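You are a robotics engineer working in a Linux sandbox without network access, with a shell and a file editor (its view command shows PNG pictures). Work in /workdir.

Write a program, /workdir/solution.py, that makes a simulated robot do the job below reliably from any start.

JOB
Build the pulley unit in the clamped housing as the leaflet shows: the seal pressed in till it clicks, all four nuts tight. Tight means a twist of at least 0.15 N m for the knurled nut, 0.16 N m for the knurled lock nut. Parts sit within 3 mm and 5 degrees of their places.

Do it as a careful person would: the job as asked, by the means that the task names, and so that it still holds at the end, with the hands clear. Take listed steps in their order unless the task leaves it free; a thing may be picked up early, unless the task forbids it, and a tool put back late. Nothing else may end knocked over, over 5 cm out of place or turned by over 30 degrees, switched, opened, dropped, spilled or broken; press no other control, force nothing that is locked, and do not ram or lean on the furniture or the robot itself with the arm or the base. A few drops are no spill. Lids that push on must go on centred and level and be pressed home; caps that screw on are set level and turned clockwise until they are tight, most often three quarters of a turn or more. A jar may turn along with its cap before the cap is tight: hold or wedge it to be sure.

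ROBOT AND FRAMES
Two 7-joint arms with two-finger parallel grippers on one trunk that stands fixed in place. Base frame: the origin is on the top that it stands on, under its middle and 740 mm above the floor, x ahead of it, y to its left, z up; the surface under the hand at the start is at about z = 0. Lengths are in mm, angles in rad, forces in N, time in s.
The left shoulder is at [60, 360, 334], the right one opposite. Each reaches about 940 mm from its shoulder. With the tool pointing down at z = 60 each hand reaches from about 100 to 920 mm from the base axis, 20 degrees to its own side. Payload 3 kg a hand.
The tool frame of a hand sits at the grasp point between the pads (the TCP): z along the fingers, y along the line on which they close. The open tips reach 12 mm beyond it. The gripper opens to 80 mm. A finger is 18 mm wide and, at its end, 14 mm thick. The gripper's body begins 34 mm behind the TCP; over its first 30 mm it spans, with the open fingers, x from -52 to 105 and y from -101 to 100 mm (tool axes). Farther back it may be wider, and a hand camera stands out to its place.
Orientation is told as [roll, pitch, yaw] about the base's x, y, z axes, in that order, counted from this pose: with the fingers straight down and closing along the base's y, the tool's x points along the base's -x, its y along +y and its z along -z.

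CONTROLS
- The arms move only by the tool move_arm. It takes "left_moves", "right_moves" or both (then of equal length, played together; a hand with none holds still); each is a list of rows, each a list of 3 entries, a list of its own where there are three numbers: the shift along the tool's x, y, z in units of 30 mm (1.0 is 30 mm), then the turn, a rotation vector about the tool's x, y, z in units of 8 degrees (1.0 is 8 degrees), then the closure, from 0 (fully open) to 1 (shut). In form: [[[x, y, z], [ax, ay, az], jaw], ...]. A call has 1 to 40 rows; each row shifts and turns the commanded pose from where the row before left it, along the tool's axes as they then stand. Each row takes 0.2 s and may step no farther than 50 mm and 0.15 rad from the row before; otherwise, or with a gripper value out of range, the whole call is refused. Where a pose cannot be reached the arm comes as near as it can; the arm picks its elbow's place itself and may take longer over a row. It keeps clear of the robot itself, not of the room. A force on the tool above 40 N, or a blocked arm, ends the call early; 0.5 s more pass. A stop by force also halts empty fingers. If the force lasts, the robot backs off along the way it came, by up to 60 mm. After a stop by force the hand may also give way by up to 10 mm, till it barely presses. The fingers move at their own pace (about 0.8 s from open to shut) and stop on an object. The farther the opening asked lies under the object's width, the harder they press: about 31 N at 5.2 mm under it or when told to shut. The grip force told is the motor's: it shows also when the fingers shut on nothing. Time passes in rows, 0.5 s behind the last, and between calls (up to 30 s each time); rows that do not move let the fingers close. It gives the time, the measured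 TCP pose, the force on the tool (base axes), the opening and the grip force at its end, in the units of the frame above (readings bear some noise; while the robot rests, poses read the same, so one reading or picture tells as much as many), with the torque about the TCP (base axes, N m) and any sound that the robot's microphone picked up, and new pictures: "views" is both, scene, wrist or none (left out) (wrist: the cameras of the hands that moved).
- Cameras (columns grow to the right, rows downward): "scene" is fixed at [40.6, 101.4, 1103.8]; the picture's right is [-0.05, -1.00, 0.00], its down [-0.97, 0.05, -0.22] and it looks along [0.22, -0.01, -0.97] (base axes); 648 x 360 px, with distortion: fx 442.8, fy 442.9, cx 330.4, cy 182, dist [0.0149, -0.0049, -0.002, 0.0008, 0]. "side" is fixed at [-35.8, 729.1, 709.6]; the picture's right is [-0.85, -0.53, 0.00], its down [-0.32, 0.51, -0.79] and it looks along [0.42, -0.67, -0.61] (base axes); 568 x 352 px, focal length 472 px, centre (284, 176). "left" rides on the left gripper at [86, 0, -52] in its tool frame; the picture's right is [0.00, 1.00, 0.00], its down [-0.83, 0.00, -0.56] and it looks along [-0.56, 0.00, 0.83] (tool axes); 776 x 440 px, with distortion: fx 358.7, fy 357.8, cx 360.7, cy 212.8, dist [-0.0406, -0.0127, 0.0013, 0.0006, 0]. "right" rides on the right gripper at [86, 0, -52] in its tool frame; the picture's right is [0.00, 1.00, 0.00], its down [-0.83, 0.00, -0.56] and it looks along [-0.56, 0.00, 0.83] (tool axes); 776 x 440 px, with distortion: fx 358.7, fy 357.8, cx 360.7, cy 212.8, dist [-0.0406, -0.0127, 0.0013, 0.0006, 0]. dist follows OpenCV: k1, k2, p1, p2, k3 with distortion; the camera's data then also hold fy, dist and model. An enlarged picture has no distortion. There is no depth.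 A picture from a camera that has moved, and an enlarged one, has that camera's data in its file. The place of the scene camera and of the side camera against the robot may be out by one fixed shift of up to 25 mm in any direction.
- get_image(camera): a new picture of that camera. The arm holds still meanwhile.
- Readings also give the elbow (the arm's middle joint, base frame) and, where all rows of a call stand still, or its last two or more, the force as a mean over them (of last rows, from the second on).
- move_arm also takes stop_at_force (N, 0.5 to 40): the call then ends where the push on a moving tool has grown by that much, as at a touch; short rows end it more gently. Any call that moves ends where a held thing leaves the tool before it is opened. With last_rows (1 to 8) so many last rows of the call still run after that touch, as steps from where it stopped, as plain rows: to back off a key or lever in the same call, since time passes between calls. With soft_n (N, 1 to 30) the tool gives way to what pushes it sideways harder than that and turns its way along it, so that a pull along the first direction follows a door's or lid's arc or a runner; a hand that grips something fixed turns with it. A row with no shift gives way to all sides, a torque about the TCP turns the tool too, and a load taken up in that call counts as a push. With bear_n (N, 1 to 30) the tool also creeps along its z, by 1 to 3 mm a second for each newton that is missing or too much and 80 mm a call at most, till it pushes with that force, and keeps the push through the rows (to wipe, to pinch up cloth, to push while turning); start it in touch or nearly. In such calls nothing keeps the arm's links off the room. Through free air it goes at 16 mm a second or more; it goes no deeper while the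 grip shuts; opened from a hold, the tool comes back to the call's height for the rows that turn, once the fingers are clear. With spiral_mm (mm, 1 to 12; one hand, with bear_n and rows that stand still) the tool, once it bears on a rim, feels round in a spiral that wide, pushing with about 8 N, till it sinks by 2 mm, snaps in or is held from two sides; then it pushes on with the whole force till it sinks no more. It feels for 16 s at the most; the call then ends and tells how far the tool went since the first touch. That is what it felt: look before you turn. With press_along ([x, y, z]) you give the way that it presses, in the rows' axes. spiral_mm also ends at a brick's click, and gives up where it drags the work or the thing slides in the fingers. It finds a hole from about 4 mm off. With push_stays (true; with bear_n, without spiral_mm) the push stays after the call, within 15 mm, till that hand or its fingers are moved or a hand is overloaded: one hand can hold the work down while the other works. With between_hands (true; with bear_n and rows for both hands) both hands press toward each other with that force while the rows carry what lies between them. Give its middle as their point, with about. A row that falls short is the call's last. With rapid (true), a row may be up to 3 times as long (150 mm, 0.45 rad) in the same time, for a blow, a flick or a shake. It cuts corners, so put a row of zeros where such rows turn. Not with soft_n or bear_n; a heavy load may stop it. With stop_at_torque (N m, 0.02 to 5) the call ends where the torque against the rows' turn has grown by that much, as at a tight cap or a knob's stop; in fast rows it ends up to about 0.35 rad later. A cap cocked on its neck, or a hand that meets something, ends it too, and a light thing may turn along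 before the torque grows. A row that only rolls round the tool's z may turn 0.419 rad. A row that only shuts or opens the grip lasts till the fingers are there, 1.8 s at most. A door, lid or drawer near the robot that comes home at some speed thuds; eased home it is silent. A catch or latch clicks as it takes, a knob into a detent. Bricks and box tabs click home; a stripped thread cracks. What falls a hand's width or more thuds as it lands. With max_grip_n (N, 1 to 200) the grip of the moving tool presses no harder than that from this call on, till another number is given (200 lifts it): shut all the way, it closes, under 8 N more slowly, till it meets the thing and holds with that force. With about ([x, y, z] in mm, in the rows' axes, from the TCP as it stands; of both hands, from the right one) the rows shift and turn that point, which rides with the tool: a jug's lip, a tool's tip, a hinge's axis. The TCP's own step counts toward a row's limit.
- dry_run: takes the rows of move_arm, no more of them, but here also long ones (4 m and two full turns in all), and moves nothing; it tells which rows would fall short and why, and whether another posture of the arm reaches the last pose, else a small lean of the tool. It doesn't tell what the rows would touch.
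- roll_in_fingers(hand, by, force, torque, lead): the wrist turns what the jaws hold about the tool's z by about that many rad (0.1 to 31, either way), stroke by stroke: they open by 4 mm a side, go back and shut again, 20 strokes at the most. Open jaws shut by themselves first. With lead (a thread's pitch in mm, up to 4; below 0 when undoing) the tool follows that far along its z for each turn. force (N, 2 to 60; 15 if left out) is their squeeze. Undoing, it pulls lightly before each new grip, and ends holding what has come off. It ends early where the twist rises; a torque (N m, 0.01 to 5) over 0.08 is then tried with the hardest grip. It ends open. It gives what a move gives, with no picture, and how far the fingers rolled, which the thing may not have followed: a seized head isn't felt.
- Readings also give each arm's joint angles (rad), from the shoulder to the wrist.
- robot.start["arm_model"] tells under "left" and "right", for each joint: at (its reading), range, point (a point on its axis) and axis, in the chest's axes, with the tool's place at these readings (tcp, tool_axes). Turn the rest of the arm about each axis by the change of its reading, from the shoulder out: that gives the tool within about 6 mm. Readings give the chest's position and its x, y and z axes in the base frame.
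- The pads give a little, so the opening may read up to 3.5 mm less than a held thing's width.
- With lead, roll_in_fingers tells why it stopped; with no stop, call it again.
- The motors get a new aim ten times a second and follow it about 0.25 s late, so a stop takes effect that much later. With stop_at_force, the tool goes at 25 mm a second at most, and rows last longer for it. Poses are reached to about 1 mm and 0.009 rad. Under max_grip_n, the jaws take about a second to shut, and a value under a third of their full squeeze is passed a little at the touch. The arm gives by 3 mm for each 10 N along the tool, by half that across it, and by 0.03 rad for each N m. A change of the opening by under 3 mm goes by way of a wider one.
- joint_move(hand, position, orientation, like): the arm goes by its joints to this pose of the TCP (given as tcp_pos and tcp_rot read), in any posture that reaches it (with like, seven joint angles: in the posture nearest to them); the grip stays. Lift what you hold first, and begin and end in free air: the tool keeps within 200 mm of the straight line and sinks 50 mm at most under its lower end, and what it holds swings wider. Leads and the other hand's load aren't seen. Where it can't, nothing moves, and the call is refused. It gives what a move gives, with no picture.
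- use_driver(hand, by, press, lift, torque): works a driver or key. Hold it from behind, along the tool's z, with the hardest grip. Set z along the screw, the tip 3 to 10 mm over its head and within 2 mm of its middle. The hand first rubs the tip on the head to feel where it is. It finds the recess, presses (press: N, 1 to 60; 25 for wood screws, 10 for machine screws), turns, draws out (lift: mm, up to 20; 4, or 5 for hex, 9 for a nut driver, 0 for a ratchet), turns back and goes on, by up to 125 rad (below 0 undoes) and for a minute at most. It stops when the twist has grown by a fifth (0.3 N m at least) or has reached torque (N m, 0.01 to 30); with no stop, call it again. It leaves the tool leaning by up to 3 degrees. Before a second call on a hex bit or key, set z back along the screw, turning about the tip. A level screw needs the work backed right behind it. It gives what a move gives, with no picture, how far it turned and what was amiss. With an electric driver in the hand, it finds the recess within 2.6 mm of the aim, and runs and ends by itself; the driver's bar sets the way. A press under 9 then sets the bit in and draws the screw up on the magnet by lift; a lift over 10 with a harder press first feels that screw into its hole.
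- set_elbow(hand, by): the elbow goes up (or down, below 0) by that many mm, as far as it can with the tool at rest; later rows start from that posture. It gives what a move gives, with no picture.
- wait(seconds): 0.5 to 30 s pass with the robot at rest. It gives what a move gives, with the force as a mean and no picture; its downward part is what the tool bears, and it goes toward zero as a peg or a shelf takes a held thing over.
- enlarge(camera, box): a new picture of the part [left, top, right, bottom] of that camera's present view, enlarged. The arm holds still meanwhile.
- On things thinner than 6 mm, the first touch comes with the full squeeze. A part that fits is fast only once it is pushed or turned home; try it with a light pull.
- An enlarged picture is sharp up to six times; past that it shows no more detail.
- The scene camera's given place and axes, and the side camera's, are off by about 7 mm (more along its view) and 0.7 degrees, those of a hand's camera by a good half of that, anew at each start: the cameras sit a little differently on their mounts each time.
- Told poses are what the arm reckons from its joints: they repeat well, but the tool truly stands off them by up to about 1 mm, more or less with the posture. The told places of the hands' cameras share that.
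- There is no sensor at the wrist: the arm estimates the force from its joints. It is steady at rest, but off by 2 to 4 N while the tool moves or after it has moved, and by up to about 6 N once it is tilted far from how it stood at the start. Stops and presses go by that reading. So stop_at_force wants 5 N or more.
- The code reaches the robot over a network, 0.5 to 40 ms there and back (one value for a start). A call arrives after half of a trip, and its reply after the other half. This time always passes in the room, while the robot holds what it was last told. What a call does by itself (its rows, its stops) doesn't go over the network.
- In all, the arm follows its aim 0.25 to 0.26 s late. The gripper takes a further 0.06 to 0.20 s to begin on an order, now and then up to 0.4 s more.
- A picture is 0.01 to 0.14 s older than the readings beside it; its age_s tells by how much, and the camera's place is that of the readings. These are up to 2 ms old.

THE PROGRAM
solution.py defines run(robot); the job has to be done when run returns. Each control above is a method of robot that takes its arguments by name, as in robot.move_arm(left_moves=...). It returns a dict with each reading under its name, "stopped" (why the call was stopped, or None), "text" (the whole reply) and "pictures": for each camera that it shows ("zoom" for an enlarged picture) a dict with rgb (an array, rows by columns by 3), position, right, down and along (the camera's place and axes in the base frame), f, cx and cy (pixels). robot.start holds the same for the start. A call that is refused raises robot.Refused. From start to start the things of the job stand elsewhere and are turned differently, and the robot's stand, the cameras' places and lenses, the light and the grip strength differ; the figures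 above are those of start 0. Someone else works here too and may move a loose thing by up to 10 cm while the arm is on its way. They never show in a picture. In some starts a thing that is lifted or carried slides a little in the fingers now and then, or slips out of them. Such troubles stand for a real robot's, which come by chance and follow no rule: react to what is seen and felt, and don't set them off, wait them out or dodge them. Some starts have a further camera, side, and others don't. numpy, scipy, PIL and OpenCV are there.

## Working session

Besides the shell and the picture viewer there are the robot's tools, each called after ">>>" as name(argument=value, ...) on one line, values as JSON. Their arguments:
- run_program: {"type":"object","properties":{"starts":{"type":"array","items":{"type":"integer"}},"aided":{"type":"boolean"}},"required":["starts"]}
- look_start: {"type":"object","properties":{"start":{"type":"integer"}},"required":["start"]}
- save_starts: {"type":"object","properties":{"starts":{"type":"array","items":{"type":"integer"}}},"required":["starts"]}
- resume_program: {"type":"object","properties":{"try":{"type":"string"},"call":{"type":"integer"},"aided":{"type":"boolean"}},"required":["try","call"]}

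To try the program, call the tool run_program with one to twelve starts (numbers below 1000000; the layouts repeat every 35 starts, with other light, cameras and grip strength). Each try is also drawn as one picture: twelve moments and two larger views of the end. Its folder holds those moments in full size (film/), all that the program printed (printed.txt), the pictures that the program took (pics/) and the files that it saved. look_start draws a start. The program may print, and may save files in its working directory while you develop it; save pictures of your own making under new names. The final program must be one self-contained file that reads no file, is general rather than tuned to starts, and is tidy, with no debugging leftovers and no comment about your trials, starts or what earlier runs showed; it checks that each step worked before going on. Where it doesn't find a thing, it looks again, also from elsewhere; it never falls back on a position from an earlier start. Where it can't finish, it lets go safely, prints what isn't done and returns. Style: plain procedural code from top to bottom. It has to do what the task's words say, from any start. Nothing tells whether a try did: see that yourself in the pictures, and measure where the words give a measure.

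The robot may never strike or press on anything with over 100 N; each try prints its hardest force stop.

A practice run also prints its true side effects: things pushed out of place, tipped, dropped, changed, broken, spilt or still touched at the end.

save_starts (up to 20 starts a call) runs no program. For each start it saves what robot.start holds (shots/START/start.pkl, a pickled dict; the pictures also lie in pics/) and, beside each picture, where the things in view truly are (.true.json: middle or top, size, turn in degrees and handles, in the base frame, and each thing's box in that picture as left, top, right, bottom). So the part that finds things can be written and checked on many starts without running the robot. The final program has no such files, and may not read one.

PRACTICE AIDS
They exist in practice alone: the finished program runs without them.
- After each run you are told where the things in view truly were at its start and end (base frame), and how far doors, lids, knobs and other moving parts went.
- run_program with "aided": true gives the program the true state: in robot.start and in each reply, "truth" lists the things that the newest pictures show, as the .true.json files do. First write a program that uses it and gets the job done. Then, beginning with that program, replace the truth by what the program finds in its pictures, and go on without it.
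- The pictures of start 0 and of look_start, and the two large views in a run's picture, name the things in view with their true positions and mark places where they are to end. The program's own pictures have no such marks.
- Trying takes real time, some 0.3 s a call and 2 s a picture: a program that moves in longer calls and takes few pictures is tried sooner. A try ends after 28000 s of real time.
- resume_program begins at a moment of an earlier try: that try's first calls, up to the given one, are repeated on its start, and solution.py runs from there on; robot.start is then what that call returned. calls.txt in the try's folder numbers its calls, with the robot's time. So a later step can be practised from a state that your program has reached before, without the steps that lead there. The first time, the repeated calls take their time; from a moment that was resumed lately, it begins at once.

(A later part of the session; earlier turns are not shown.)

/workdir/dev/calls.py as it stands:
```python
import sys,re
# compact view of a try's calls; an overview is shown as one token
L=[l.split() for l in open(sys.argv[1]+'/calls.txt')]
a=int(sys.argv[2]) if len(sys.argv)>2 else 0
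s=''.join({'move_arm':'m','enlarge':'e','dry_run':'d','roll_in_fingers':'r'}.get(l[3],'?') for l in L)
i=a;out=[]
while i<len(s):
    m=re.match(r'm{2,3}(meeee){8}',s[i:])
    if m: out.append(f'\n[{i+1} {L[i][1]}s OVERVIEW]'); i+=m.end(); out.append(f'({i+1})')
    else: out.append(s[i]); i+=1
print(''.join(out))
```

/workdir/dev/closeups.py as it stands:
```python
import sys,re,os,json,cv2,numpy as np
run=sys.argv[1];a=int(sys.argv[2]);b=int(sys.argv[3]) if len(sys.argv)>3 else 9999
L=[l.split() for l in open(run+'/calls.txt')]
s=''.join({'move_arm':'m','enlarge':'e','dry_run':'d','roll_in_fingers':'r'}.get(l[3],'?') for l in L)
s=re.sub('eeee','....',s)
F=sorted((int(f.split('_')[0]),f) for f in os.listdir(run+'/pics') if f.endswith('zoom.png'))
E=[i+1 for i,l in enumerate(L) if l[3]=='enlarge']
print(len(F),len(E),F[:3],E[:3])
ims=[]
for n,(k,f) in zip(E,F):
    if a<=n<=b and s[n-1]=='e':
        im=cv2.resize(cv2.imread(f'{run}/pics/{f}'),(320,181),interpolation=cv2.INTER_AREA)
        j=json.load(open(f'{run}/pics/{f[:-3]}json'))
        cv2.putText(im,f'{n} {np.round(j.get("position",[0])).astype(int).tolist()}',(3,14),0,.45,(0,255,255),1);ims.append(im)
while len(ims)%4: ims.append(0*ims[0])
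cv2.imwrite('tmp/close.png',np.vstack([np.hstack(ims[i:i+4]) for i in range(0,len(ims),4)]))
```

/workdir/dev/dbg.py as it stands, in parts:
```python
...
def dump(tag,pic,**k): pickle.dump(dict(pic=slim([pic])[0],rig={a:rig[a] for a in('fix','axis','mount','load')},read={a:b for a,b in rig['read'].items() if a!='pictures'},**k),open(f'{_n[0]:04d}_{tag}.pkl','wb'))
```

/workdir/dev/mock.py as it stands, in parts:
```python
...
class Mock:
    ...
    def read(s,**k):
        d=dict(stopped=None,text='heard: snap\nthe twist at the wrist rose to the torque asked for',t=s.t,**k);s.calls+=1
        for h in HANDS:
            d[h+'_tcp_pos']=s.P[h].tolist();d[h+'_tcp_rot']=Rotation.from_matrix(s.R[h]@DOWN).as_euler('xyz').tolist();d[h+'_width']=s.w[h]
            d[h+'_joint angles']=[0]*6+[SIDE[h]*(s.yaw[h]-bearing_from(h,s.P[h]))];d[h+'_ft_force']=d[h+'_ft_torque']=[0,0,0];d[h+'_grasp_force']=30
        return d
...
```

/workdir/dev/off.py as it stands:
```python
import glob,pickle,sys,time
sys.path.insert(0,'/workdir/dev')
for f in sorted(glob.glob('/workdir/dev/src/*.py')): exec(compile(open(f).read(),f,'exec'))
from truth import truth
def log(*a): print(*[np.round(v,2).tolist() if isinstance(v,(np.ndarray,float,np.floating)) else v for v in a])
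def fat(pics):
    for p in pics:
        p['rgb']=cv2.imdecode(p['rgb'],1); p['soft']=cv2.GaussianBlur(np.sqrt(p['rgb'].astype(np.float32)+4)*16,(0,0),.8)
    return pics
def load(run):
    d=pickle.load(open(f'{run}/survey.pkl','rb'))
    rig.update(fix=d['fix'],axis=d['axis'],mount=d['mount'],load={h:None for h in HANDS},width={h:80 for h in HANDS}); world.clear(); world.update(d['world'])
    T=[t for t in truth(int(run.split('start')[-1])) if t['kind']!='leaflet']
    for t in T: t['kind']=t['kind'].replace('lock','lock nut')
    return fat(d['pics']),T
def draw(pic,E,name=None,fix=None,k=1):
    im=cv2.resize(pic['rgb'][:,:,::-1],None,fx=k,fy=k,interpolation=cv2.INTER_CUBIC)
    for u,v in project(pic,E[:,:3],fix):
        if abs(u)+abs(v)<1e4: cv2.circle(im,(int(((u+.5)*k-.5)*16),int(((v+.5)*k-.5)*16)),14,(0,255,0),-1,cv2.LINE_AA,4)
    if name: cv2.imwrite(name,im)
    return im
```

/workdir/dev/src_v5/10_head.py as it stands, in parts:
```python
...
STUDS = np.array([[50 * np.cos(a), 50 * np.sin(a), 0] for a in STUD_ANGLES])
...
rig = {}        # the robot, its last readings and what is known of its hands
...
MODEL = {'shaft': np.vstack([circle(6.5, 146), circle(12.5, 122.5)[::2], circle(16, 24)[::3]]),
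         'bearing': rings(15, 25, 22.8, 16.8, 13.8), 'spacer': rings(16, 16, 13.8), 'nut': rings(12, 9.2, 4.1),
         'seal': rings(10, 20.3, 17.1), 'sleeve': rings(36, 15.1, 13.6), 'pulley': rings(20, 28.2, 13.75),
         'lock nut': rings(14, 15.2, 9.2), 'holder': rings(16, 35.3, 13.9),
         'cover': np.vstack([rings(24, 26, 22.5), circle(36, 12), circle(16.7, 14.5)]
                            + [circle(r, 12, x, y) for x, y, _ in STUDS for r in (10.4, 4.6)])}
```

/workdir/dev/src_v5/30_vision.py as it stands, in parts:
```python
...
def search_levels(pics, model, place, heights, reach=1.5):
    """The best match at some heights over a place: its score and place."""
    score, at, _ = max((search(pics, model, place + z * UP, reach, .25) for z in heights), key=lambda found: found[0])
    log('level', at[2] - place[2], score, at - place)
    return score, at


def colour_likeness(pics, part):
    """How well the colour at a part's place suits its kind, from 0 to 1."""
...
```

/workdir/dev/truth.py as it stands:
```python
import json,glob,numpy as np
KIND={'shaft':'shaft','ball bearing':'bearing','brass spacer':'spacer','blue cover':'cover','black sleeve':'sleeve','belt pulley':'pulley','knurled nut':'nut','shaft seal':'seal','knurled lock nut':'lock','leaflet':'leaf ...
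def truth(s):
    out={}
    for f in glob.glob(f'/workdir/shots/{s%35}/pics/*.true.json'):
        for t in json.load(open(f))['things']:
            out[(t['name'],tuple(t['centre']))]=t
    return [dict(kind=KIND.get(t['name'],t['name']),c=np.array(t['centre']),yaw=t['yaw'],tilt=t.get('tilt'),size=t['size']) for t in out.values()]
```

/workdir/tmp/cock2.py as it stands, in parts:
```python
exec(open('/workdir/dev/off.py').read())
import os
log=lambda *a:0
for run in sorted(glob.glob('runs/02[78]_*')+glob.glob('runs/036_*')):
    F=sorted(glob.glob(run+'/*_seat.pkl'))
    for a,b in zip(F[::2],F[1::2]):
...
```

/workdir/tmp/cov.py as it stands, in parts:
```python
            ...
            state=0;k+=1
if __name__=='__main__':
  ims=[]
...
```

>>> run_program(starts=[210,211,212,214,215,217,219,220,223,224,228,229])

```text
start 210: the program ran to its end; ended at 1108 s after 389 calls; force stops 0; side effects: none; picture: runs/040_start210/film.png
truly, at the start (base frame, mm): shaft middle [441.0, 30.0, 73.0], turned -3.0 degrees; ball bearing middle [328.0, 198.0, 8.0], turned 32.0 degrees; ball bearing middle [329.0, 318.0, 8.0], turned -62.0 degrees; brass spacer middle [447.0, 383.0, 8.0], turned -171.0 degrees; blue cover middle [199.0, -194.0, 12.0], turned 51.0 degrees; black sleeve middle [376.0, -437.0, 18.0], turned 154.0 degrees; belt pulley middle [218.0, 205.0, 10.0], turned 134.0 degrees; knurled nut middle [393.0, -210.0, 6.0], turned 105.0 degrees; knurled nut middle [370.0, -118.0, 6.0], turned 27.0 degrees; knurled nut middle [363.0, -73.0, 6.0], turned 175.0 degrees; shaft seal middle [505.0, -275.0, 5.0], turned 173.0 degrees; knurled lock nut middle [453.0, -74.0, 7.0], turned -37.0 degrees; shaft holder middle [420.0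, 249.0, 8.0], turned -90.0 degrees; leaflet middle [651.0, 146.0, 133.0], turned -84.0 degrees
truly, at the end (base frame, mm): shaft middle [315.0, 74.0, 85.0], turned -89.0 degrees; ball bearing middle [315.0, 74.0, 75.0], turned 58.0 degrees; ball bearing middle [315.0, 74.0, 44.0], turned -92.0 degrees; brass spacer middle [315.0, 74.0, 59.0], turned 133.0 degrees; blue cover middle [309.0, 84.0, 95.0], turned 30.0 degrees; black sleeve middle [315.0, 74.0, 100.0], turned -122.0 degrees; belt pulley middle [315.0, 74.0, 128.0], turned 103.0 degrees; knurled nut middle [365.0, 74.0, 101.0], turned 93.0 degrees; knurled nut middle [290.0, 117.0, 101.0], turned 10.0 degrees; knurled nut middle [290.0, 31.0, 101.0], turned -84.0 degrees; shaft seal middle [315.0, 74.0, 105.0], turned -131.0 degrees; knurled lock nut middle [315.0, 74.0, 146.0], turned -2.0 degrees; shaft holder middle [420.0, 249.0, 8.0], turned -90.0 degrees
The pulley unit is built.

start 211: the program ran to its end; ended at 1338 s after 587 calls; force stops 0; side effects: none; picture: runs/040_start211/film.png
truly, at the start (base frame, mm): shaft middle [171.0, -111.0, 73.0], turned 173.0 degrees; ball bearing middle [139.0, 207.0, 8.0], turned 85.0 degrees; ball bearing middle [294.0, 197.0, 8.0], turned 90.0 degrees; brass spacer middle [308.0, 23.0, 8.0], turned -133.0 degrees; blue cover middle [338.0, -277.0, 12.0], turned -57.0 degrees; black sleeve middle [465.0, -262.0, 18.0], turned 17.0 degrees; belt pulley middle [292.0, 320.0, 10.0], turned -100.0 degrees; knurled nut middle [212.0, -233.0, 6.0], turned -86.0 degrees; knurled nut middle [407.0, -439.0, 6.0], turned 159.0 degrees; knurled nut middle [446.0, -397.0, 6.0], turned -9.0 degrees; shaft seal middle [224.0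, -482.0, 5.0], turned -13.0 degrees; knurled lock nut middle [560.0, -417.0, 7.0], turned -175.0 degrees; leaflet middle [644.0, -139.0, 133.0], turned -84.0 degrees; shaft holder middle [420.0, 49.0, 8.0], turned -90.0 degrees
truly, at the end (base frame, mm): shaft middle [315.0, -126.0, 85.0], turned 178.0 degrees; ball bearing middle [315.0, -126.0, 75.0], turned 87.0 degrees; ball bearing middle [315.0, -126.0, 44.0], turned 55.0 degrees; brass spacer middle [315.0, -126.0, 59.0], turned -170.0 degrees; blue cover middle [327.0, -126.0, 95.0], turned -90.0 degrees; black sleeve middle [315.0, -126.0, 100.0], turned 50.0 degrees; belt pulley middle [315.0, -126.0, 128.0], turned -158.0 degrees; knurled nut middle [290.0, -169.0, 101.0], turned -170.0 degrees; knurled nut middle [290.0, -83.0, 101.0], turned -134.0 degrees; knurled nut middle [365.0, -126.0, 101.0], turned 17.0 degrees; shaft seal middle [315.0, -126.0, 105.0], turned 62.0 degrees; knurled lock nut middle [315.0, -126.0, 146.0], turned 98.0 degrees
The pulley unit is built.

start 212: the program ran to its end; ended at 1310 s after 550 calls; force stops 0; side effects: none; picture: runs/040_start212/film.png
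truly, at the start (base frame, mm): shaft middle [402.0, -14.0, 73.0], turned -168.0 degrees; ball bearing middle [253.0, 214.0, 8.0], turned -58.0 degrees; ball bearing middle [370.0, 81.0, 8.0], turned 0.0 degrees; brass spacer middle [388.0, 295.0, 8.0], turned 85.0 degrees; blue cover middle [121.0, -90.0, 12.0], turned 116.0 degrees; black sleeve middle [424.0, -96.0, 18.0], turned -169.0 degrees; belt pulley middle [365.0, 419.0, 10.0], turned -70.0 degrees; knurled nut middle [379.0, -147.0, 6.0], turned 9.0 degrees; knurled nut middle [220.0, -87.0, 6.0], turned 66.0 degrees; knurled nut middle [282.0, -383.0, 6.0], turned 178.0 degrees; shaft seal middle [295.0, -113.0, 5.0], turned 2.0 degrees; knurled lock nut middle [328.0, -331.0, 7.0], turned 31.0 degrees; leaflet middle [583.0, 50.0, 133.0], turned -83.0 degrees; shaft holder middle [370.0, 199.0, 8.0], turned -90.0 degrees
truly, at the end (base frame, mm): shaft middle [265.0, 24.0, 85.0], turned -90.0 degrees; ball bearing middle [265.0, 24.0, 75.0], turned -62.0 degrees; ball bearing middle [265.0, 24.0, 44.0], turned 106.0 degrees; brass spacer middle [265.0, 24.0, 59.0], turned 29.0 degrees; blue cover middle [259.0, 13.0, 95.0], turned 150.0 degrees; black sleeve middle [265.0, 24.0, 100.0], turned -153.0 degrees; belt pulley middle [266.0, 24.0, 128.0], turned -145.0 degrees; knurled nut middle [315.0, 24.0, 101.0], turned -4.0 degrees; knurled nut middle [240.0, 67.0, 101.0], turned 41.0 degrees; knurled nut middle [240.0, -19.0, 101.0], turned 0.0 degrees; shaft seal middle [265.0, 24.0, 105.0], turned -6.0 degrees; knurled lock nut middle [265.0, 24.0, 146.0], turned 92.0 degrees; shaft holder middle [370.0, 199.0, 8.0], turned -90.0 degrees
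The pulley unit is built.

start 214: the program ran to its end; ended at 1198 s after 399 calls; force stops 0; side effects: none; picture: runs/040_start214/film.png
truly, at the start (base frame, mm): shaft middle [222.0, -32.0, 73.0], turned 136.0 degrees; ball bearing middle [319.0, 449.0, 8.0], turned 11.0 degrees; ball bearing middle [412.0, -69.0, 8.0], turned 150.0 degrees; brass spacer middle [276.0, 260.0, 8.0], turned 105.0 degrees; blue cover middle [317.0, -368.0, 12.0], turned -88.0 degrees; black sleeve middle [472.0, -257.0, 18.0], turned 49.0 degrees; belt pulley middle [399.0, 252.0, 10.0], turned -48.0 degrees; knurled nut middle [206.0, -193.0, 6.0], turned -83.0 degrees; knurled nut middle [406.0, -336.0, 6.0], turned -60.0 degrees; knurled nut middle [284.0, -262.0, 6.0], turned 142.0 degrees; shaft seal middle [333.0, -148.0, 5.0], turned 167.0 degrees; knurled lock nut middle [220.0, -115.0, 7.0], turned -95.0 degrees; leaflet middle [649.0, -51.0, 133.0], turned -83.0 degrees; shaft holder middle [420.0, 149.0, 8.0], turned -90.0 degrees
truly, at the end (base frame, mm): shaft middle [315.0, -26.0, 85.0], turned 178.0 degrees; ball bearing middle [315.0, -26.0, 44.0], turned -77.0 degrees; ball bearing middle [315.0, -26.0, 75.0], turned 0.0 degrees; brass spacer middle [315.0, -26.0, 59.0], turned 59.0 degrees; blue cover middle [327.0, -26.0, 95.0], turned -90.0 degrees; black sleeve middle [315.0, -26.0, 100.0], turned 76.0 degrees; belt pulley middle [315.0, -26.0, 128.0], turned -117.0 degrees; knurled nut middle [290.0, -69.0, 101.0], turned -123.0 degrees; knurled nut middle [365.0, -26.0, 101.0], turned -47.0 degrees; knurled nut middle [290.0, 17.0, 101.0], turned 152.0 degrees; shaft seal middle [315.0, -26.0, 105.0], turned 126.0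 degrees; knurled lock nut middle [315.0, -26.0, 146.0], turned -44.0 degrees; shaft holder middle [420.0, 149.0, 8.0], turned -90.0 degrees
The pulley unit is built.

start 215: the program ran to its end; ended at 1146 s after 393 calls; force stops 0; side effects: none; picture: runs/040_start215/film.png
truly, at the start (base frame, mm): shaft middle [401.0, 59.0, 73.0], turned 175.0 degrees; ball bearing middle [434.0, 233.0, 8.0], turned 81.0 degrees; ball bearing middle [226.0, 136.0, 8.0], turned 166.0 degrees; brass spacer middle [296.0, 297.0, 8.0], turned 79.0 degrees; blue cover middle [264.0, -183.0, 12.0], turned 168.0 degrees; black sleeve middle [309.0, 116.0, 18.0], turned 90.0 degrees; belt pulley middle [338.0, 206.0, 10.0], turned -93.0 degrees; knurled nut middle [516.0, -388.0, 6.0], turned 21.0 degrees; knurled nut middle [349.0, -308.0, 6.0], turned 45.0 degrees; knurled nut middle [437.0, -88.0, 6.0], turned -33.0 degrees; shaft seal middle [453.0, -300.0, 5.0], turned -168.0 degrees; knurled lock nut middle [406.0, -360.0, 7.0], turned 14.0 degrees; leaflet middle [640.0, -3.0, 133.0], turned -80.0 degrees; shaft holder middle [420.0, 149.0, 8.0], turned -90.0 degrees
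truly, at the end (base frame, mm): shaft middle [315.0, -26.0, 85.0], turned 92.0 degrees; ball bearing middle [315.0, -26.0, 44.0], turned 100.0 degrees; ball bearing middle [315.0, -26.0, 75.0], turned 161.0 degrees; brass spacer middle [315.0, -26.0, 59.0], turned 32.0 degrees; blue cover middle [309.0, -37.0, 95.0], turned 150.0 degrees; black sleeve middle [315.0, -26.0, 100.0], turned 88.0 degrees; belt pulley middle [315.0, -26.0, 128.0], turned -122.0 degrees; knurled nut middle [290.0, 17.0, 101.0], turned 82.0 degrees; knurled nut middle [365.0, -26.0, 101.0], turned 54.0 degrees; knurled nut middle [290.0, -69.0, 101.0], turned 31.0 degrees; shaft seal middle [315.0, -26.0, 105.0], turned -130.0 degrees; knurled lock nut middle [315.0, -26.0, 146.0], turned 76.0 degrees; shaft holder middle [420.0, 149.0, 8.0], turned -90.0 degrees
The pulley unit is built.

start 217: the program ran to its end; ended at 1116 s after 393 calls; force stops 1, the hardest at 44 N; side effects: none; picture: runs/040_start217/film.png
truly, at the start (base frame, mm): shaft middle [312.0, 175.0, 73.0], turned -41.0 degrees; ball bearing middle [389.0, 314.0, 8.0], turned 165.0 degrees; ball bearing middle [417.0, 110.0, 8.0], turned 60.0 degrees; brass spacer middle [198.0, 137.0, 8.0], turned 124.0 degrees; blue cover middle [321.0, -140.0, 12.0], turned 131.0 degrees; black sleeve middle [263.0, -386.0, 18.0], turned 161.0 degrees; belt pulley middle [297.0, 478.0, 10.0], turned -45.0 degrees; knurled nut middle [461.0, -158.0, 6.0], turned -146.0 degrees; knurled nut middle [478.0, -348.0, 6.0], turned 67.0 degrees; knurled nut middle [287.0, -285.0, 6.0], turned 153.0 degrees; shaft seal middle [450.0, -79.0, 5.0], turned 103.0 degrees; knurled lock nut middle [473.0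, -226.0, 7.0], turned 100.0 degrees; leaflet middle [635.0, 64.0, 133.0], turned -96.0 degrees
truly, at the end (base frame, mm): shaft middle [315.0, 24.0, 85.0], turned -89.0 degrees; ball bearing middle [315.0, 24.0, 44.0], turned 125.0 degrees; ball bearing middle [315.0, 24.0, 75.0], turned 170.0 degrees; brass spacer middle [315.0, 24.0, 59.0], turned 80.0 degrees; blue cover middle [309.0, 13.0, 95.0], turned 150.0 degrees; black sleeve middle [315.0, 24.0, 100.0], turned -129.0 degrees; belt pulley middle [315.0, 24.0, 128.0], turned -132.0 degrees; knurled nut middle [290.0, 67.0, 101.0], turned -119.0 degrees; knurled nut middle [365.0, 24.0, 101.0], turned 88.0 degrees; knurled nut middle [290.0, -19.0, 101.0], turned -106.0 degrees; shaft seal middle [315.0, 24.0, 105.0], turned 137.0 degrees; knurled lock nut middle [315.0, 24.0, 146.0], turned 152.0 degrees; shaft holder middle [420.0, 199.0, 8.0], turned -90.0 degrees
The pulley unit is built.

start 219: the program ran to its end; ended at 705 s after 599 calls; force stops 2, the hardest at 40 N; side effects: none; picture: runs/040_start219/film.png
truly, at the start (base frame, mm): shaft middle [472.0, 312.0, 73.0], turned -150.0 degrees; ball bearing middle [143.0, -30.0, 8.0], turned -151.0 degrees; ball bearing middle [286.0, 200.0, 8.0], turned 102.0 degrees; brass spacer middle [331.0, 50.0, 8.0], turned -101.0 degrees; blue cover middle [310.0, -455.0, 12.0], turned 163.0 degrees; black sleeve middle [458.0, -433.0, 18.0], turned 168.0 degrees; belt pulley middle [278.0, 373.0, 10.0], turned -69.0 degrees; knurled nut middle [272.0, -228.0, 6.0], turned -60.0 degrees; knurled nut middle [466.0, -7.0, 6.0], turned 12.0 degrees; knurled nut middle [341.0, -228.0, 6.0], turned -88.0 degrees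; shaft seal middle [410.0, -195.0, 5.0], turned 8.0 degrees; knurled lock nut middle [426.0, -348.0, 7.0], turned -134.0 degrees; leaflet middle [632.0, -145.0, 133.0], turned -89.0 degrees; shaft holder middle [420.0, 99.0, 8.0], turned -90.0 degrees
truly, at the end (base frame, mm): shaft middle [315.0, -76.0, 85.0], turned 89.0 degrees; ball bearing middle [315.0, -76.0, 44.0], turned 172.0 degrees; ball bearing middle [315.0, -76.0, 75.0], turned 104.0 degrees; brass spacer middle [315.0, -76.0, 59.0], turned -81.0 degrees; blue cover middle [268.0, -455.0, 12.0], turned 102.0 degrees; black sleeve middle [458.0, -433.0, 18.0], turned 168.0 degrees; belt pulley middle [278.0, 373.0, 10.0], turned -69.0 degrees; knurled nut middle [272.0, -228.0, 6.0], turned -60.0 degrees; knurled nut middle [466.0, -7.0, 6.0], turned 12.0 degrees; knurled nut middle [341.0, -228.0, 6.0], turned -88.0 degrees; shaft seal middle [410.0, -195.0, 5.0], turned 8.0 degrees; knurled lock nut middle [426.0, -348.0, 7.0], turned -134.0 degrees; shaft holder middle [420.0, 99.0, 8.0], turned -90.0 degrees
Not done: the cover cannot be found or picked up. Parts not fitted: cover, nut, seal, sleeve, pulley, lock nut.

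start 220: the program ran to its end; ended at 1106 s after 391 calls; force stops 0; side effects: none; picture: runs/040_start220/film.png
truly, at the start (base frame, mm): shaft middle [510.0, 354.0, 73.0], turned -165.0 degrees; ball bearing middle [294.0, 168.0, 8.0], turned 169.0 degrees; ball bearing middle [599.0, 221.0, 8.0], turned 162.0 degrees; brass spacer middle [128.0, 109.0, 8.0], turned -179.0 degrees; blue cover middle [379.0, -265.0, 12.0], turned -92.0 degrees; black sleeve middle [461.0, -346.0, 18.0], turned -170.0 degrees; belt pulley middle [212.0, 265.0, 10.0], turned -142.0 degrees; knurled nut middle [554.0, -439.0, 6.0], turned 120.0 degrees; knurled nut middle [465.0, -55.0, 6.0], turned 79.0 degrees; knurled nut middle [464.0, -231.0, 6.0], turned -178.0 degrees; shaft seal middle [362.0, -392.0, 5.0], turned -169.0 degrees; knurled lock nut middle [180.0, -84.0, 7.0], turned 0.0 degrees; leaflet middle [639.0, -100.0, 133.0], turned -99.0 degrees; shaft holder middle [420.0, 149.0, 8.0], turned -90.0 degrees
truly, at the end (base frame, mm): shaft middle [315.0, -26.0, 85.0], turned 91.0 degrees; ball bearing middle [315.0, -26.0, 44.0], turned 150.0 degrees; ball bearing middle [315.0, -26.0, 75.0], turned 121.0 degrees; brass spacer middle [315.0, -26.0, 59.0], turned 161.0 degrees; blue cover middle [327.0, -26.0, 95.0], turned -89.0 degrees; black sleeve middle [315.0, -26.0, 100.0], turned -110.0 degrees; belt pulley middle [315.0, -26.0, 128.0], turned -171.0 degrees; knurled nut middle [290.0, 17.0, 101.0], turned -180.0 degrees; knurled nut middle [290.0, -69.0, 101.0], turned 119.0 degrees; knurled nut middle [365.0, -26.0, 101.0], turned -179.0 degrees; shaft seal middle [315.0, -26.0, 105.0], turned -106.0 degrees; knurled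 lock nut middle [315.0, -26.0, 146.0], turned 1.0 degrees; shaft holder middle [420.0, 149.0, 8.0], turned -90.0 degrees
The pulley unit is built.

start 223: the program ran to its end; ended at 1132 s after 400 calls; force stops 0; side effects: none; picture: runs/040_start223/film.png
truly, at the start (base frame, mm): shaft middle [448.0, -62.0, 73.0], turned -78.0 degrees; ball bearing middle [526.0, 128.0, 8.0], turned 138.0 degrees; ball bearing middle [291.0, -5.0, 8.0], turned 148.0 degrees; brass spacer middle [394.0, 341.0, 8.0], turned 78.0 degrees; blue cover middle [476.0, -597.0, 12.0], turned 133.0 degrees; black sleeve middle [376.0, -357.0, 18.0], turned -46.0 degrees; belt pulley middle [275.0, 90.0, 10.0], turned -171.0 degrees; knurled nut middle [184.0, -441.0, 6.0], turned -92.0 degrees; knurled nut middle [190.0, -259.0, 6.0], turned 5.0 degrees; knurled nut middle [105.0, -198.0, 6.0], turned -104.0 degrees; shaft seal middle [481.0, -201.0, 5.0], turned -57.0 degrees; knurled lock nut middle [297.0, -238.0, 7.0], turned -172.0 degrees; leaflet middle [636.0, -214.0, 133.0], turned -88.0 degrees; shaft holder middle [420.0, 49.0, 8.0], turned -90.0 degrees
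truly, at the end (base frame, mm): shaft middle [315.0, -126.0, 85.0], turned -2.0 degrees; ball bearing middle [315.0, -126.0, 44.0], turned 106.0 degrees; ball bearing middle [315.0, -126.0, 75.0], turned -179.0 degrees; brass spacer middle [315.0, -126.0, 59.0], turned 20.0 degrees; blue cover middle [309.0, -136.0, 95.0], turned 149.0 degrees; black sleeve middle [315.0, -126.0, 100.0], turned 1.0 degrees; belt pulley middle [315.0, -126.0, 128.0], turned -179.0 degrees; knurled nut middle [290.0, -83.0, 101.0], turned -94.0 degrees; knurled nut middle [290.0, -169.0, 101.0], turned -68.0 degrees; knurled nut middle [365.0, -126.0, 101.0], turned -158.0 degrees; shaft seal middle [315.0, -126.0, 105.0], turned -41.0 degrees; knurled lock nut middle [315.0, -126.0, 146.0], turned 27.0 degrees; leaflet middle [636.0, -214.0, 133.0], turned -88.0 degrees
The pulley unit is built.

start 224: the program ran to its end; ended at 1308 s after 553 calls; force stops 0; side effects: none; picture: runs/040_start224/film.png
truly, at the start (base frame, mm): shaft middle [403.0, 260.0, 73.0], turned 116.0 degrees; ball bearing middle [182.0, 122.0, 8.0], turned -24.0 degrees; ball bearing middle [458.0, 47.0, 8.0], turned -87.0 degrees; brass spacer middle [292.0, 379.0, 8.0], turned 102.0 degrees; blue cover middle [321.0, -192.0, 12.0], turned 93.0 degrees; black sleeve middle [467.0, -261.0, 18.0], turned -142.0 degrees; belt pulley middle [423.0, 361.0, 10.0], turned -9.0 degrees; knurled nut middle [200.0, -239.0, 6.0], turned -48.0 degrees; knurled nut middle [301.0, -446.0, 6.0], turned -31.0 degrees; knurled nut middle [440.0, -210.0, 6.0], turned 104.0 degrees; shaft seal middle [383.0, -424.0, 5.0], turned 23.0 degrees; knurled lock nut middle [564.0, -213.0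, 7.0], turned 23.0 degrees; leaflet middle [633.0, 56.0, 133.0], turned -99.0 degrees; shaft holder middle [420.0, 149.0, 8.0], turned -90.0 degrees
truly, at the end (base frame, mm): shaft middle [315.0, -26.0, 85.0], turned 1.0 degrees; ball bearing middle [315.0, -26.0, 44.0], turned -35.0 degrees; ball bearing middle [315.0, -26.0, 75.0], turned -63.0 degrees; brass spacer middle [315.0, -27.0, 59.0], turned 40.0 degrees; blue cover middle [309.0, -37.0, 95.0], turned 150.0 degrees; black sleeve middle [315.0, -26.0, 100.0], turned -95.0 degrees; belt pulley middle [315.0, -26.0, 128.0], turned -70.0 degrees; knurled nut middle [290.0, -69.0, 101.0], turned -170.0 degrees; knurled nut middle [290.0, 17.0, 101.0], turned 32.0 degrees; knurled nut middle [365.0, -26.0, 101.0], turned 156.0 degrees; shaft seal middle [315.0, -26.0, 105.0], turned 93.0 degrees; knurled lock nut middle [315.0, -26.0, 146.0], turned 31.0 degrees; shaft holder middle [420.0, 149.0, 8.0], turned -90.0 degrees
The pulley unit is built.

start 228: the program ran to its end; ended at 1233 s after 499 calls; force stops 0; side effects: none; picture: runs/040_start228/film.png
truly, at the start (base frame, mm): shaft middle [380.0, 266.0, 73.0], turned -66.0 degrees; ball bearing middle [318.0, 85.0, 8.0], turned -118.0 degrees; ball bearing middle [152.0, 27.0, 8.0], turned -121.0 degrees; brass spacer middle [426.0, 341.0, 8.0], turned -168.0 degrees; blue cover middle [175.0, -237.0, 12.0], turned -15.0 degrees; black sleeve middle [217.0, -522.0, 18.0], turned -68.0 degrees; belt pulley middle [182.0, 232.0, 10.0], turned -114.0 degrees; knurled nut middle [404.0, -23.0, 6.0], turned -169.0 degrees; knurled nut middle [500.0, -325.0, 6.0], turned -29.0 degrees; knurled nut middle [363.0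, -489.0, 6.0], turned 169.0 degrees; shaft seal middle [417.0, -161.0, 5.0], turned -35.0 degrees; knurled lock nut middle [356.0, -335.0, 7.0], turned 102.0 degrees; leaflet middle [634.0, -126.0, 133.0], turned -88.0 degrees; shaft holder middle [420.0, 49.0, 8.0], turned -90.0 degrees
truly, at the end (base frame, mm): shaft middle [315.0, -126.0, 85.0], turned -179.0 degrees; ball bearing middle [315.0, -126.0, 75.0], turned -125.0 degrees; ball bearing middle [315.0, -126.0, 44.0], turned -158.0 degrees; brass spacer middle [315.0, -126.0, 59.0], turned 140.0 degrees; blue cover middle [309.0, -115.0, 95.0], turned 30.0 degrees; black sleeve middle [315.0, -126.0, 100.0], turned 32.0 degrees; belt pulley middle [315.0, -126.0, 128.0], turned -134.0 degrees; knurled nut middle [290.0, -169.0, 101.0], turned -131.0 degrees; knurled nut middle [290.0, -83.0, 101.0], turned 22.0 degrees; knurled nut middle [365.0, -126.0, 101.0], turned -161.0 degrees; shaft seal middle [315.0, -126.0, 105.0], turned -15.0 degrees; knurled lock nut middle [315.0, -126.0, 146.0], turned 148.0 degrees
The pulley unit is built.

start 229: the program ran to its end; ended at 1364 s after 552 calls; force stops 0; side effects: none; picture: runs/040_start229/film.png
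truly, at the start (base frame, mm): shaft middle [215.0, 270.0, 73.0], turned 131.0 degrees; ball bearing middle [416.0, -14.0, 8.0], turned -102.0 degrees; ball bearing middle [339.0, 281.0, 8.0], turned 140.0 degrees; brass spacer middle [207.0, -112.0, 8.0], turned -166.0 degrees; blue cover middle [400.0, -436.0, 12.0], turned -50.0 degrees; black sleeve middle [265.0, -387.0, 18.0], turned 88.0 degrees; belt pulley middle [524.0, 288.0, 10.0], turned 19.0 degrees; knurled nut middle [359.0, -199.0, 6.0], turned -15.0 degrees; knurled nut middle [407.0, -76.0, 6.0], turned -138.0 degrees; knurled nut middle [156.0, -222.0, 6.0], turned 130.0 degrees; shaft seal middle [427.0, -159.0, 5.0], turned 173.0 degrees; knurled lock nut middle [577.0, -372.0, 7.0], turned -109.0 degrees; leaflet middle [622.0, -24.0, 133.0], turned -89.0 degrees; shaft holder middle [420.0, 149.0, 8.0], turned -90.0 degrees
truly, at the end (base frame, mm): shaft middle [315.0, -26.0, 85.0], turned -2.0 degrees; ball bearing middle [315.0, -26.0, 75.0], turned 146.0 degrees; ball bearing middle [315.0, -26.0, 44.0], turned 89.0 degrees; brass spacer middle [315.0, -26.0, 59.0], turned -136.0 degrees; blue cover middle [309.0, -15.0, 95.0], turned 29.0 degrees; black sleeve middle [248.0, -359.0, 16.0], turned 32.0 degrees; belt pulley middle [315.0, -26.0, 120.0], turned -19.0 degrees; knurled nut middle [365.0, -26.0, 101.0], turned 0.0 degrees; knurled nut middle [290.0, 17.0, 101.0], turned 96.0 degrees; knurled nut middle [290.0, -69.0, 101.0], turned 58.0 degrees; shaft seal middle [315.0, -26.0, 105.0], turned -152.0 degrees; knurled lock nut middle [315.0, -26.0, 146.0], turned -49.0 degrees; shaft holder middle [420.0, 149.0, 8.0], turned -90.0 degrees
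The pulley unit is built.
```

```bash
cd /workdir; for r in 229 219 217; do echo == $r; python dev/calls.py runs/040_start$r; done; python dev/closeups.py runs/040_start229 440; cp tmp/close.png tmp/close229.png; python dev/closeups.py runs/040_start219 120; cp tmp/close.png tmp/close219.png
```

```text
== 229

[1 2.0s OVERVIEW](43)mmemememememmemememememdmemmmmdmmmmmmmmemedmemmmmdm
[94 160.7s OVERVIEW](137)mdmemmmmdmemmmmmmememdmemmmmdmemmmmmmemedmemmmmdmemmmmmmemedmemmmmdmemmmmmmemedmemmmmdmemmmmmmememmmmmmmmmmmmmmmrmmemedmemmmmdmemmmmmmememmmmmmmmmmmmmmmrmrmrmrmrmrmrmrmrmrmrmmemedmemmmmdm
[324 841.4s OVERVIEW](367)mdmemmmmdmemmmmmmememmmmmmmmmmmmmmmrmmememdmemmmmdmemmmmmmememmmmmdmemmmmdm
[442 1112.3s OVERVIEW](485)mmememdmemmmmdmemmmmmmememdmemmmmdmemmmmmmememmmmmmmmmmmmmmrmrmmemem
== 219

[1 1.8s OVERVIEW](43)mmemememememmemememememdmemmmmdmmmmmmmmememdmemmmmdmemmmmmmememdmemmmmdmemmmmmmemeddmemmmmdmemmmmmmememdmemmmmdm
[155 287.8s OVERVIEW](198)mdmemmm
[205 334.9s OVERVIEW](248)mdmemmm
[255 383.5s OVERVIEW](298)mdmemmm
[305 431.1s OVERVIEW](348)mdmemmm
[355 478.7s OVERVIEW](398)mdmemmm
[405 526.4s OVERVIEW](448)mdmemmm
[455 573.5s OVERVIEW](498)mdmemmm
[505 621.1s OVERVIEW](548)mdmemmm
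[555 667.7s OVERVIEW](598)mm
== 217

[1 1.9s OVERVIEW](43)mmemememememmemememememdmemmmmdmmmmmmmmemedmemmmmdmemmmmmmememdmemmmmdmemmmmmmememdmemmmmdmemmmmmmememdmemmmmdmemmmmmmemedmemmmmdmemmmmmmememmmmmmmmmmmmmmmrmmemedmemmmmdmemmmmmmmememmmmmmmmmmmmmmmrmmemedmemmmmdmemmmmmmmememmmmmmmmmmmmmmmmrmmememdmemmmmdmemmmmmmememmmmmdmemmmmdmemmmmmmememdmemmmmdmemmmmmmememdmemmmmdmemmmmmmememmmmmmmmmmmmmmrmrmmemem
194 194 [(5, '005_zoom.png'), (6, '006_zoom.png'), (7, '007_zoom.png')] [4, 5, 6]
354 354 [(5, '005_zoom.png'), (6, '006_zoom.png'), (7, '007_zoom.png')] [4, 5, 6]
```

View /workdir/tmp/close229.png

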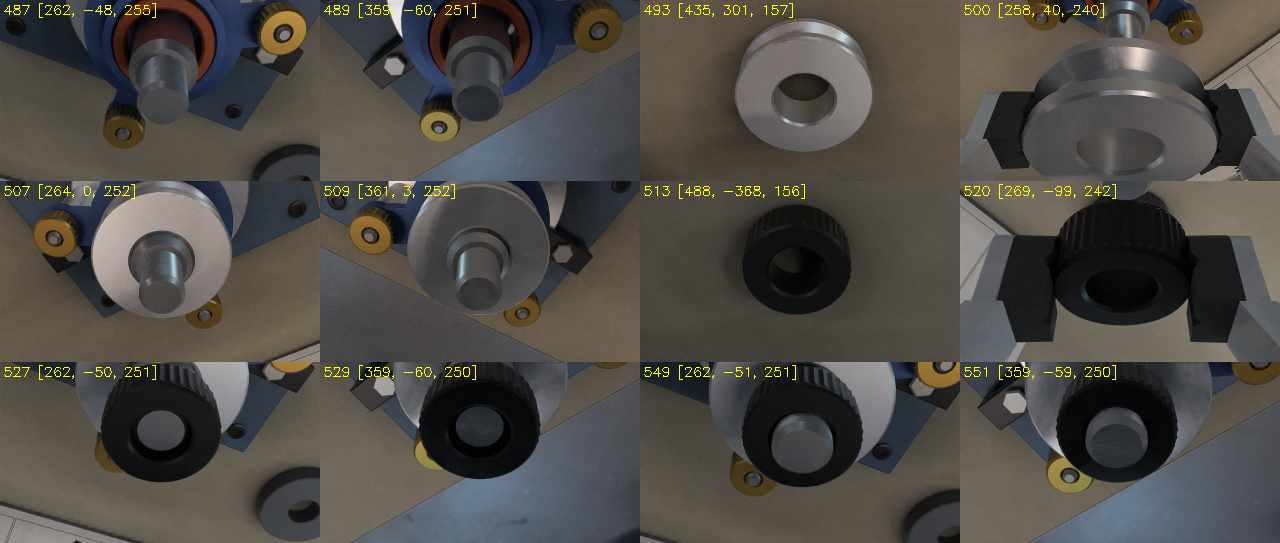

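View /workdir/tmp/close219.png

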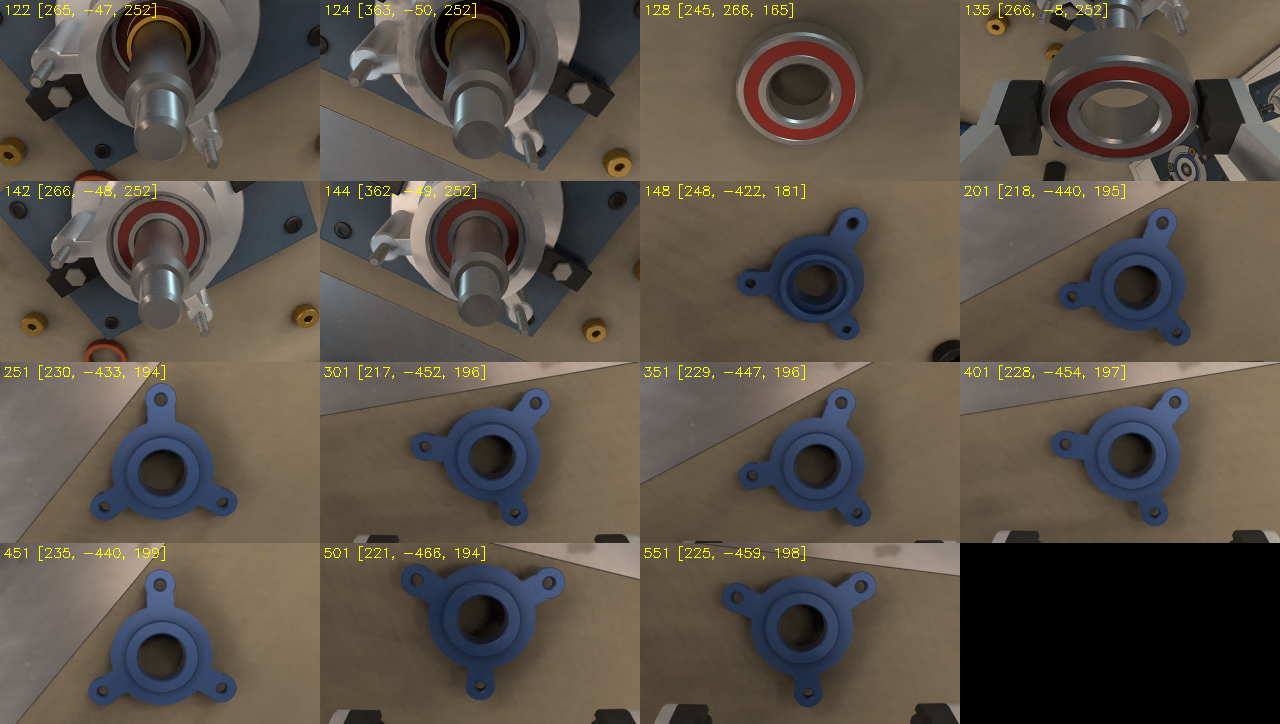

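```bash
cd /workdir; cat > tmp/absent.py <<'E'
exec(open('/workdir/dev/off.py').read())
import os,collections
from multiprocessing import Pool
cv2.setNumThreads(1)
log=lambda *a:0
ORDER=[('shaft',12),('bearing',36.5),('spacer',51.5),('bearing',67.5),('cover',83),('seal',102),('sleeve',82.5),('pulley',118.5),('lock nut',147.5)]
def ev(pics,kind,place,seat):
    model = MODEL[kind][MODEL[kind][:, 2] > {'shaft': 100, 'cover': 20}.get(kind, 0)]
    heights = np.arange(seat - 10, seat + 20 if kind in ('shaft', 'nut', 'lock nut') else 135)
    s,at=search_levels(pics,model,place,heights,8 if kind=='cover' else 1.5)
    return s,at[2]-seat,colour_likeness(pics,dict(kind=kind,at=at,yaw=0,lying=False))
def one(run):
    F=sorted(glob.glob(run+'/*_seat.pkl'));out=[]
    for a,b in zip(F[::2],F[1::2]):
        D=[pickle.load(open(f,'rb')) for f in (a,b)];d=D[0]
        rig.update(d['rig']);pics=fat([d['pic'] for d in D]);place=rig['axis'][d['hand']]+d['spot'];key=(d['kind'],d['seat'])
        out.append((key,'present',*ev(pics,d['kind'],place,d['seat']),a))
        if key in ORDER[:-1]:
            k,s=ORDER[ORDER.index(key)+1];out.append(((k,s),'absent',*ev(pics,k,place,s),a))
        if d['kind']=='cover': out.append((('nut',101.5),'absent',*ev(pics,'nut',place+STUDS[0],101.5),a))
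    return out
if __name__=='__main__':
    R=sum(Pool(min(os.cpu_count(),8)).map(one,sorted(glob.glob('runs/02[78]_*')+glob.glob('runs/036_*'))),[])
    pickle.dump(R,open('tmp/absent.pkl','wb'))
    G=collections.defaultdict(list)
    for r in R: G[r[0],r[1]].append(r[2:5])
    for k in sorted(G):
        a=np.array(G[k]);q=lambda v:np.percentile(v,[0,10,50,90,100]).round(2).tolist()
        print(*k,len(a),'s',q(a[:,0]),'dz',q(a[:,1]),'col',q(a[:,2]))
E
nproc; time python tmp/absent.py
```

```text
2
('bearing', 36.5) absent 27 s [0.09, 0.09, 0.12, 0.16, 0.27] dz [42.0, 43.0, 63.0, 67.4, 71.0] col [0.0, 0.0, 0.0, 0.0, 0.0]
('bearing', 36.5) present 25 s [0.48, 0.49, 0.53, 0.57, 0.59] dz [-2.0, -2.0, -1.0, 0.0, 0.0] col [0.29, 0.38, 0.49, 0.58, 0.65]
('bearing', 67.5) absent 25 s [0.29, 0.3, 0.34, 0.38, 0.39] dz [-10.0, -10.0, -10.0, -9.0, -7.0] col [0.01, 0.09, 0.28, 0.52, 0.55]
('bearing', 67.5) present 25 s [0.58, 0.6, 0.62, 0.63, 0.64] dz [-2.0, -2.0, -1.0, -1.0, 0.0] col [0.72, 0.81, 0.87, 0.98, 0.98]
('cover', 83) absent 25 s [0.37, 0.38, 0.4, 0.42, 0.44] dz [-10.0, -10.0, -9.0, -6.4, -6.0] col [0.11, 0.15, 0.24, 0.38, 0.44]
('cover', 83) present 25 s [0.45, 0.63, 0.65, 0.66, 0.67] dz [-1.0, -1.0, -1.0, 0.0, 12.0] col [0.79, 0.89, 0.97, 0.99, 1.0]
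('lock nut', 138.5) present 23 s [0.71, 0.77, 0.82, 0.84, 0.87] dz [0.0, 0.0, 0.0, 1.0, 1.0] col [0.77, 0.82, 0.92, 0.98, 0.99]
('lock nut', 147.5) absent 23 s [0.15, 0.18, 0.21, 0.22, 0.24] dz [-10.0, -8.8, -6.0, -5.0, -5.0] col [0.39, 0.47, 0.56, 0.75, 0.77]
('lock nut', 147.5) present 23 s [0.66, 0.71, 0.79, 0.82, 0.84] dz [-1.0, -1.0, 0.0, 0.0, 1.0] col [0.72, 0.77, 0.89, 0.98, 0.99]
('nut', 95) present 71 s [0.82, 0.87, 0.91, 0.94, 0.98] dz [-1.0, -1.0, -1.0, 0.0, 1.0] col [0.73, 0.86, 0.95, 0.99, 1.0]
('nut', 101.5) absent 25 s [0.13, 0.24, 0.32, 0.35, 0.4] dz [-10.0, -10.0, -10.0, -9.0, -8.0] col [0.01, 0.01, 0.05, 0.12, 0.16]
('nut', 101.5) present 75 s [0.19, 0.78, 0.86, 0.92, 0.98] dz [-10.0, -2.0, -1.0, -1.0, 0.0] col [0.0, 0.89, 0.96, 0.99, 1.0]
('pulley', 118.5) absent 23 s [0.19, 0.19, 0.21, 0.23, 0.24] dz [-10.0, -10.0, -9.0, -6.0, -5.0] col [0.21, 0.27, 0.4, 0.54, 0.58]
('pulley', 118.5) present 23 s [0.67, 0.71, 0.75, 0.8, 0.82] dz [-1.0, -1.0, 0.0, 0.0, 0.0] col [0.72, 0.76, 0.9, 0.95, 0.97]
('seal', 102) absent 25 s [0.33, 0.35, 0.37, 0.4, 0.41] dz [-10.0, -9.2, -1.0, 2.6, 13.0] col [0.0, 0.0, 0.0, 0.0, 0.0]
('seal', 102) present 23 s [0.51, 0.52, 0.56, 0.6, 0.61] dz [-2.0, -1.0, -1.0, 0.0, 1.0] col [0.74, 0.87, 0.94, 0.96, 1.0]
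('shaft', 12) present 27 s [0.09, 0.44, 0.53, 0.56, 0.6] dz [-6.0, -1.4, 0.0, 0.0, 0.0] col [0.69, 0.74, 0.85, 0.93, 0.95]
('sleeve', 82.5) absent 23 s [0.33, 0.35, 0.36, 0.39, 0.4] dz [-8.0, -6.0, -3.0, 3.8, 6.0] col [0.02, 0.15, 0.3, 0.49, 0.66]
('sleeve', 82.5) present 23 s [0.46, 0.49, 0.51, 0.53, 0.54] dz [-2.0, -1.0, 1.0, 3.0, 6.0] col [0.75, 0.89, 0.96, 0.99, 0.99]
('spacer', 51.5) absent 25 s [0.37, 0.37, 0.4, 0.43, 0.43] dz [-10.0, -10.0, -10.0, -10.0, -8.0] col [0.06, 0.08, 0.11, 0.16, 0.18]
('spacer', 51.5) present 25 s [0.54, 0.55, 0.56, 0.58, 0.59] dz [-3.0, -2.6, -1.0, 0.6, 1.0] col [0.47, 0.6, 0.73, 0.85, 0.9]
real	1m18.595s
user	2m18.782s
sys	0m0.828s
```

```bash
cd /workdir; sed -i "s|return s,at\[2\]-seat,colour_likeness(pics,dict(kind=kind,at=at,yaw=0,lying=False))|return s,at[2]-seat,sorted(colour_likeness([p],dict(kind=kind,at=at,yaw=0,lying=False)) for p in pics)|; /^    G=collections/,\$d" tmp/absent.py; python tmp/absent.py; python - <<'E'
import pickle,collections,numpy as np
R=pickle.load(open('/workdir/tmp/absent.pkl','rb'));G=collections.defaultdict(list)
for r in R:
    if 'start154' in r[5] or '0467_seat' in r[5] and r[1]=='present': continue
    G[r[0],r[1]].append([r[2],r[3],*r[4]])
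for k in sorted(G):
    a=np.array(G[k]);q=lambda v:np.percentile(v,[0,10,50] if k[1]=='present' else [50,90,100]).round(2).tolist()
    print(*k,'| s',q(a[:,0]),'cmin',q(a[:,2]),'s*cmin',q(a[:,0]*a[:,2]),'s*cmax',q(a[:,0]*a[:,3]))
E
```

```text
('bearing', 36.5) absent | s [0.12, 0.16, 0.27] cmin [0.0, 0.0, 0.0] s*cmin [0.0, 0.0, 0.0] s*cmax [0.0, 0.0, 0.0]
('bearing', 36.5) present | s [0.48, 0.49, 0.53] cmin [0.0, 0.03, 0.22] s*cmin [0.0, 0.01, 0.12] s*cmax [0.17, 0.21, 0.27]
('bearing', 67.5) absent | s [0.34, 0.38, 0.39] cmin [0.09, 0.22, 0.45] s*cmin [0.03, 0.08, 0.17] s*cmax [0.1, 0.18, 0.21]
('bearing', 67.5) present | s [0.58, 0.6, 0.62] cmin [0.62, 0.7, 0.81] s*cmin [0.37, 0.42, 0.5] s*cmax [0.44, 0.49, 0.54]
('cover', 83) absent | s [0.4, 0.42, 0.44] cmin [0.14, 0.33, 0.41] s*cmin [0.06, 0.13, 0.16] s*cmax [0.09, 0.16, 0.17]
('cover', 83) present | s [0.45, 0.63, 0.65] cmin [0.75, 0.81, 0.93] s*cmin [0.41, 0.49, 0.6] s*cmax [0.41, 0.55, 0.63]
('lock nut', 138.5) present | s [0.71, 0.77, 0.82] cmin [0.5, 0.61, 0.73] s*cmin [0.39, 0.5, 0.6] s*cmax [0.55, 0.65, 0.74]
('lock nut', 147.5) absent | s [0.21, 0.22, 0.24] cmin [0.46, 0.61, 0.66] s*cmin [0.09, 0.12, 0.14] s*cmax [0.12, 0.13, 0.16]
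('lock nut', 147.5) present | s [0.66, 0.71, 0.79] cmin [0.53, 0.57, 0.72] s*cmin [0.4, 0.43, 0.57] s*cmax [0.47, 0.6, 0.68]
('nut', 95) present | s [0.82, 0.87, 0.91] cmin [0.39, 0.6, 0.86] s*cmin [0.36, 0.55, 0.77] s*cmax [0.65, 0.76, 0.86]
('nut', 101.5) absent | s [0.32, 0.35, 0.4] cmin [0.0, 0.0, 0.0] s*cmin [0.0, 0.0, 0.0] s*cmax [0.02, 0.04, 0.05]
('nut', 101.5) present | s [0.71, 0.78, 0.86] cmin [0.38, 0.74, 0.89] s*cmin [0.33, 0.61, 0.76] s*cmax [0.57, 0.73, 0.82]
('pulley', 118.5) absent | s [0.21, 0.23, 0.24] cmin [0.26, 0.43, 0.49] s*cmin [0.05, 0.09, 0.1] s*cmax [0.09, 0.11, 0.13]
('pulley', 118.5) present | s [0.67, 0.71, 0.75] cmin [0.55, 0.63, 0.78] s*cmin [0.38, 0.45, 0.6] s*cmax [0.51, 0.55, 0.67]
('seal', 102) absent | s [0.37, 0.4, 0.41] cmin [0.0, 0.0, 0.0] s*cmin [0.0, 0.0, 0.0] s*cmax [0.0, 0.0, 0.0]
('seal', 102) present | s [0.51, 0.52, 0.56] cmin [0.63, 0.78, 0.86] s*cmin [0.34, 0.42, 0.48] s*cmax [0.4, 0.49, 0.52]
('shaft', 12) present | s [0.09, 0.44, 0.53] cmin [0.56, 0.6, 0.74] s*cmin [0.06, 0.29, 0.36] s*cmax [0.07, 0.36, 0.43]
('sleeve', 82.5) absent | s [0.36, 0.39, 0.4] cmin [0.1, 0.23, 0.38] s*cmin [0.04, 0.09, 0.14] s*cmax [0.1, 0.18, 0.24]
('sleeve', 82.5) present | s [0.46, 0.49, 0.51] cmin [0.07, 0.4, 0.88] s*cmin [0.03, 0.2, 0.45] s*cmax [0.35, 0.44, 0.49]
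('spacer', 51.5) absent | s [0.4, 0.43, 0.43] cmin [0.08, 0.14, 0.15] s*cmin [0.03, 0.05, 0.06] s*cmax [0.04, 0.07, 0.07]
('spacer', 51.5) present | s [0.54, 0.55, 0.56] cmin [0.32, 0.35, 0.51] s*cmin [0.18, 0.2, 0.29] s*cmax [0.26, 0.34, 0.41]
```

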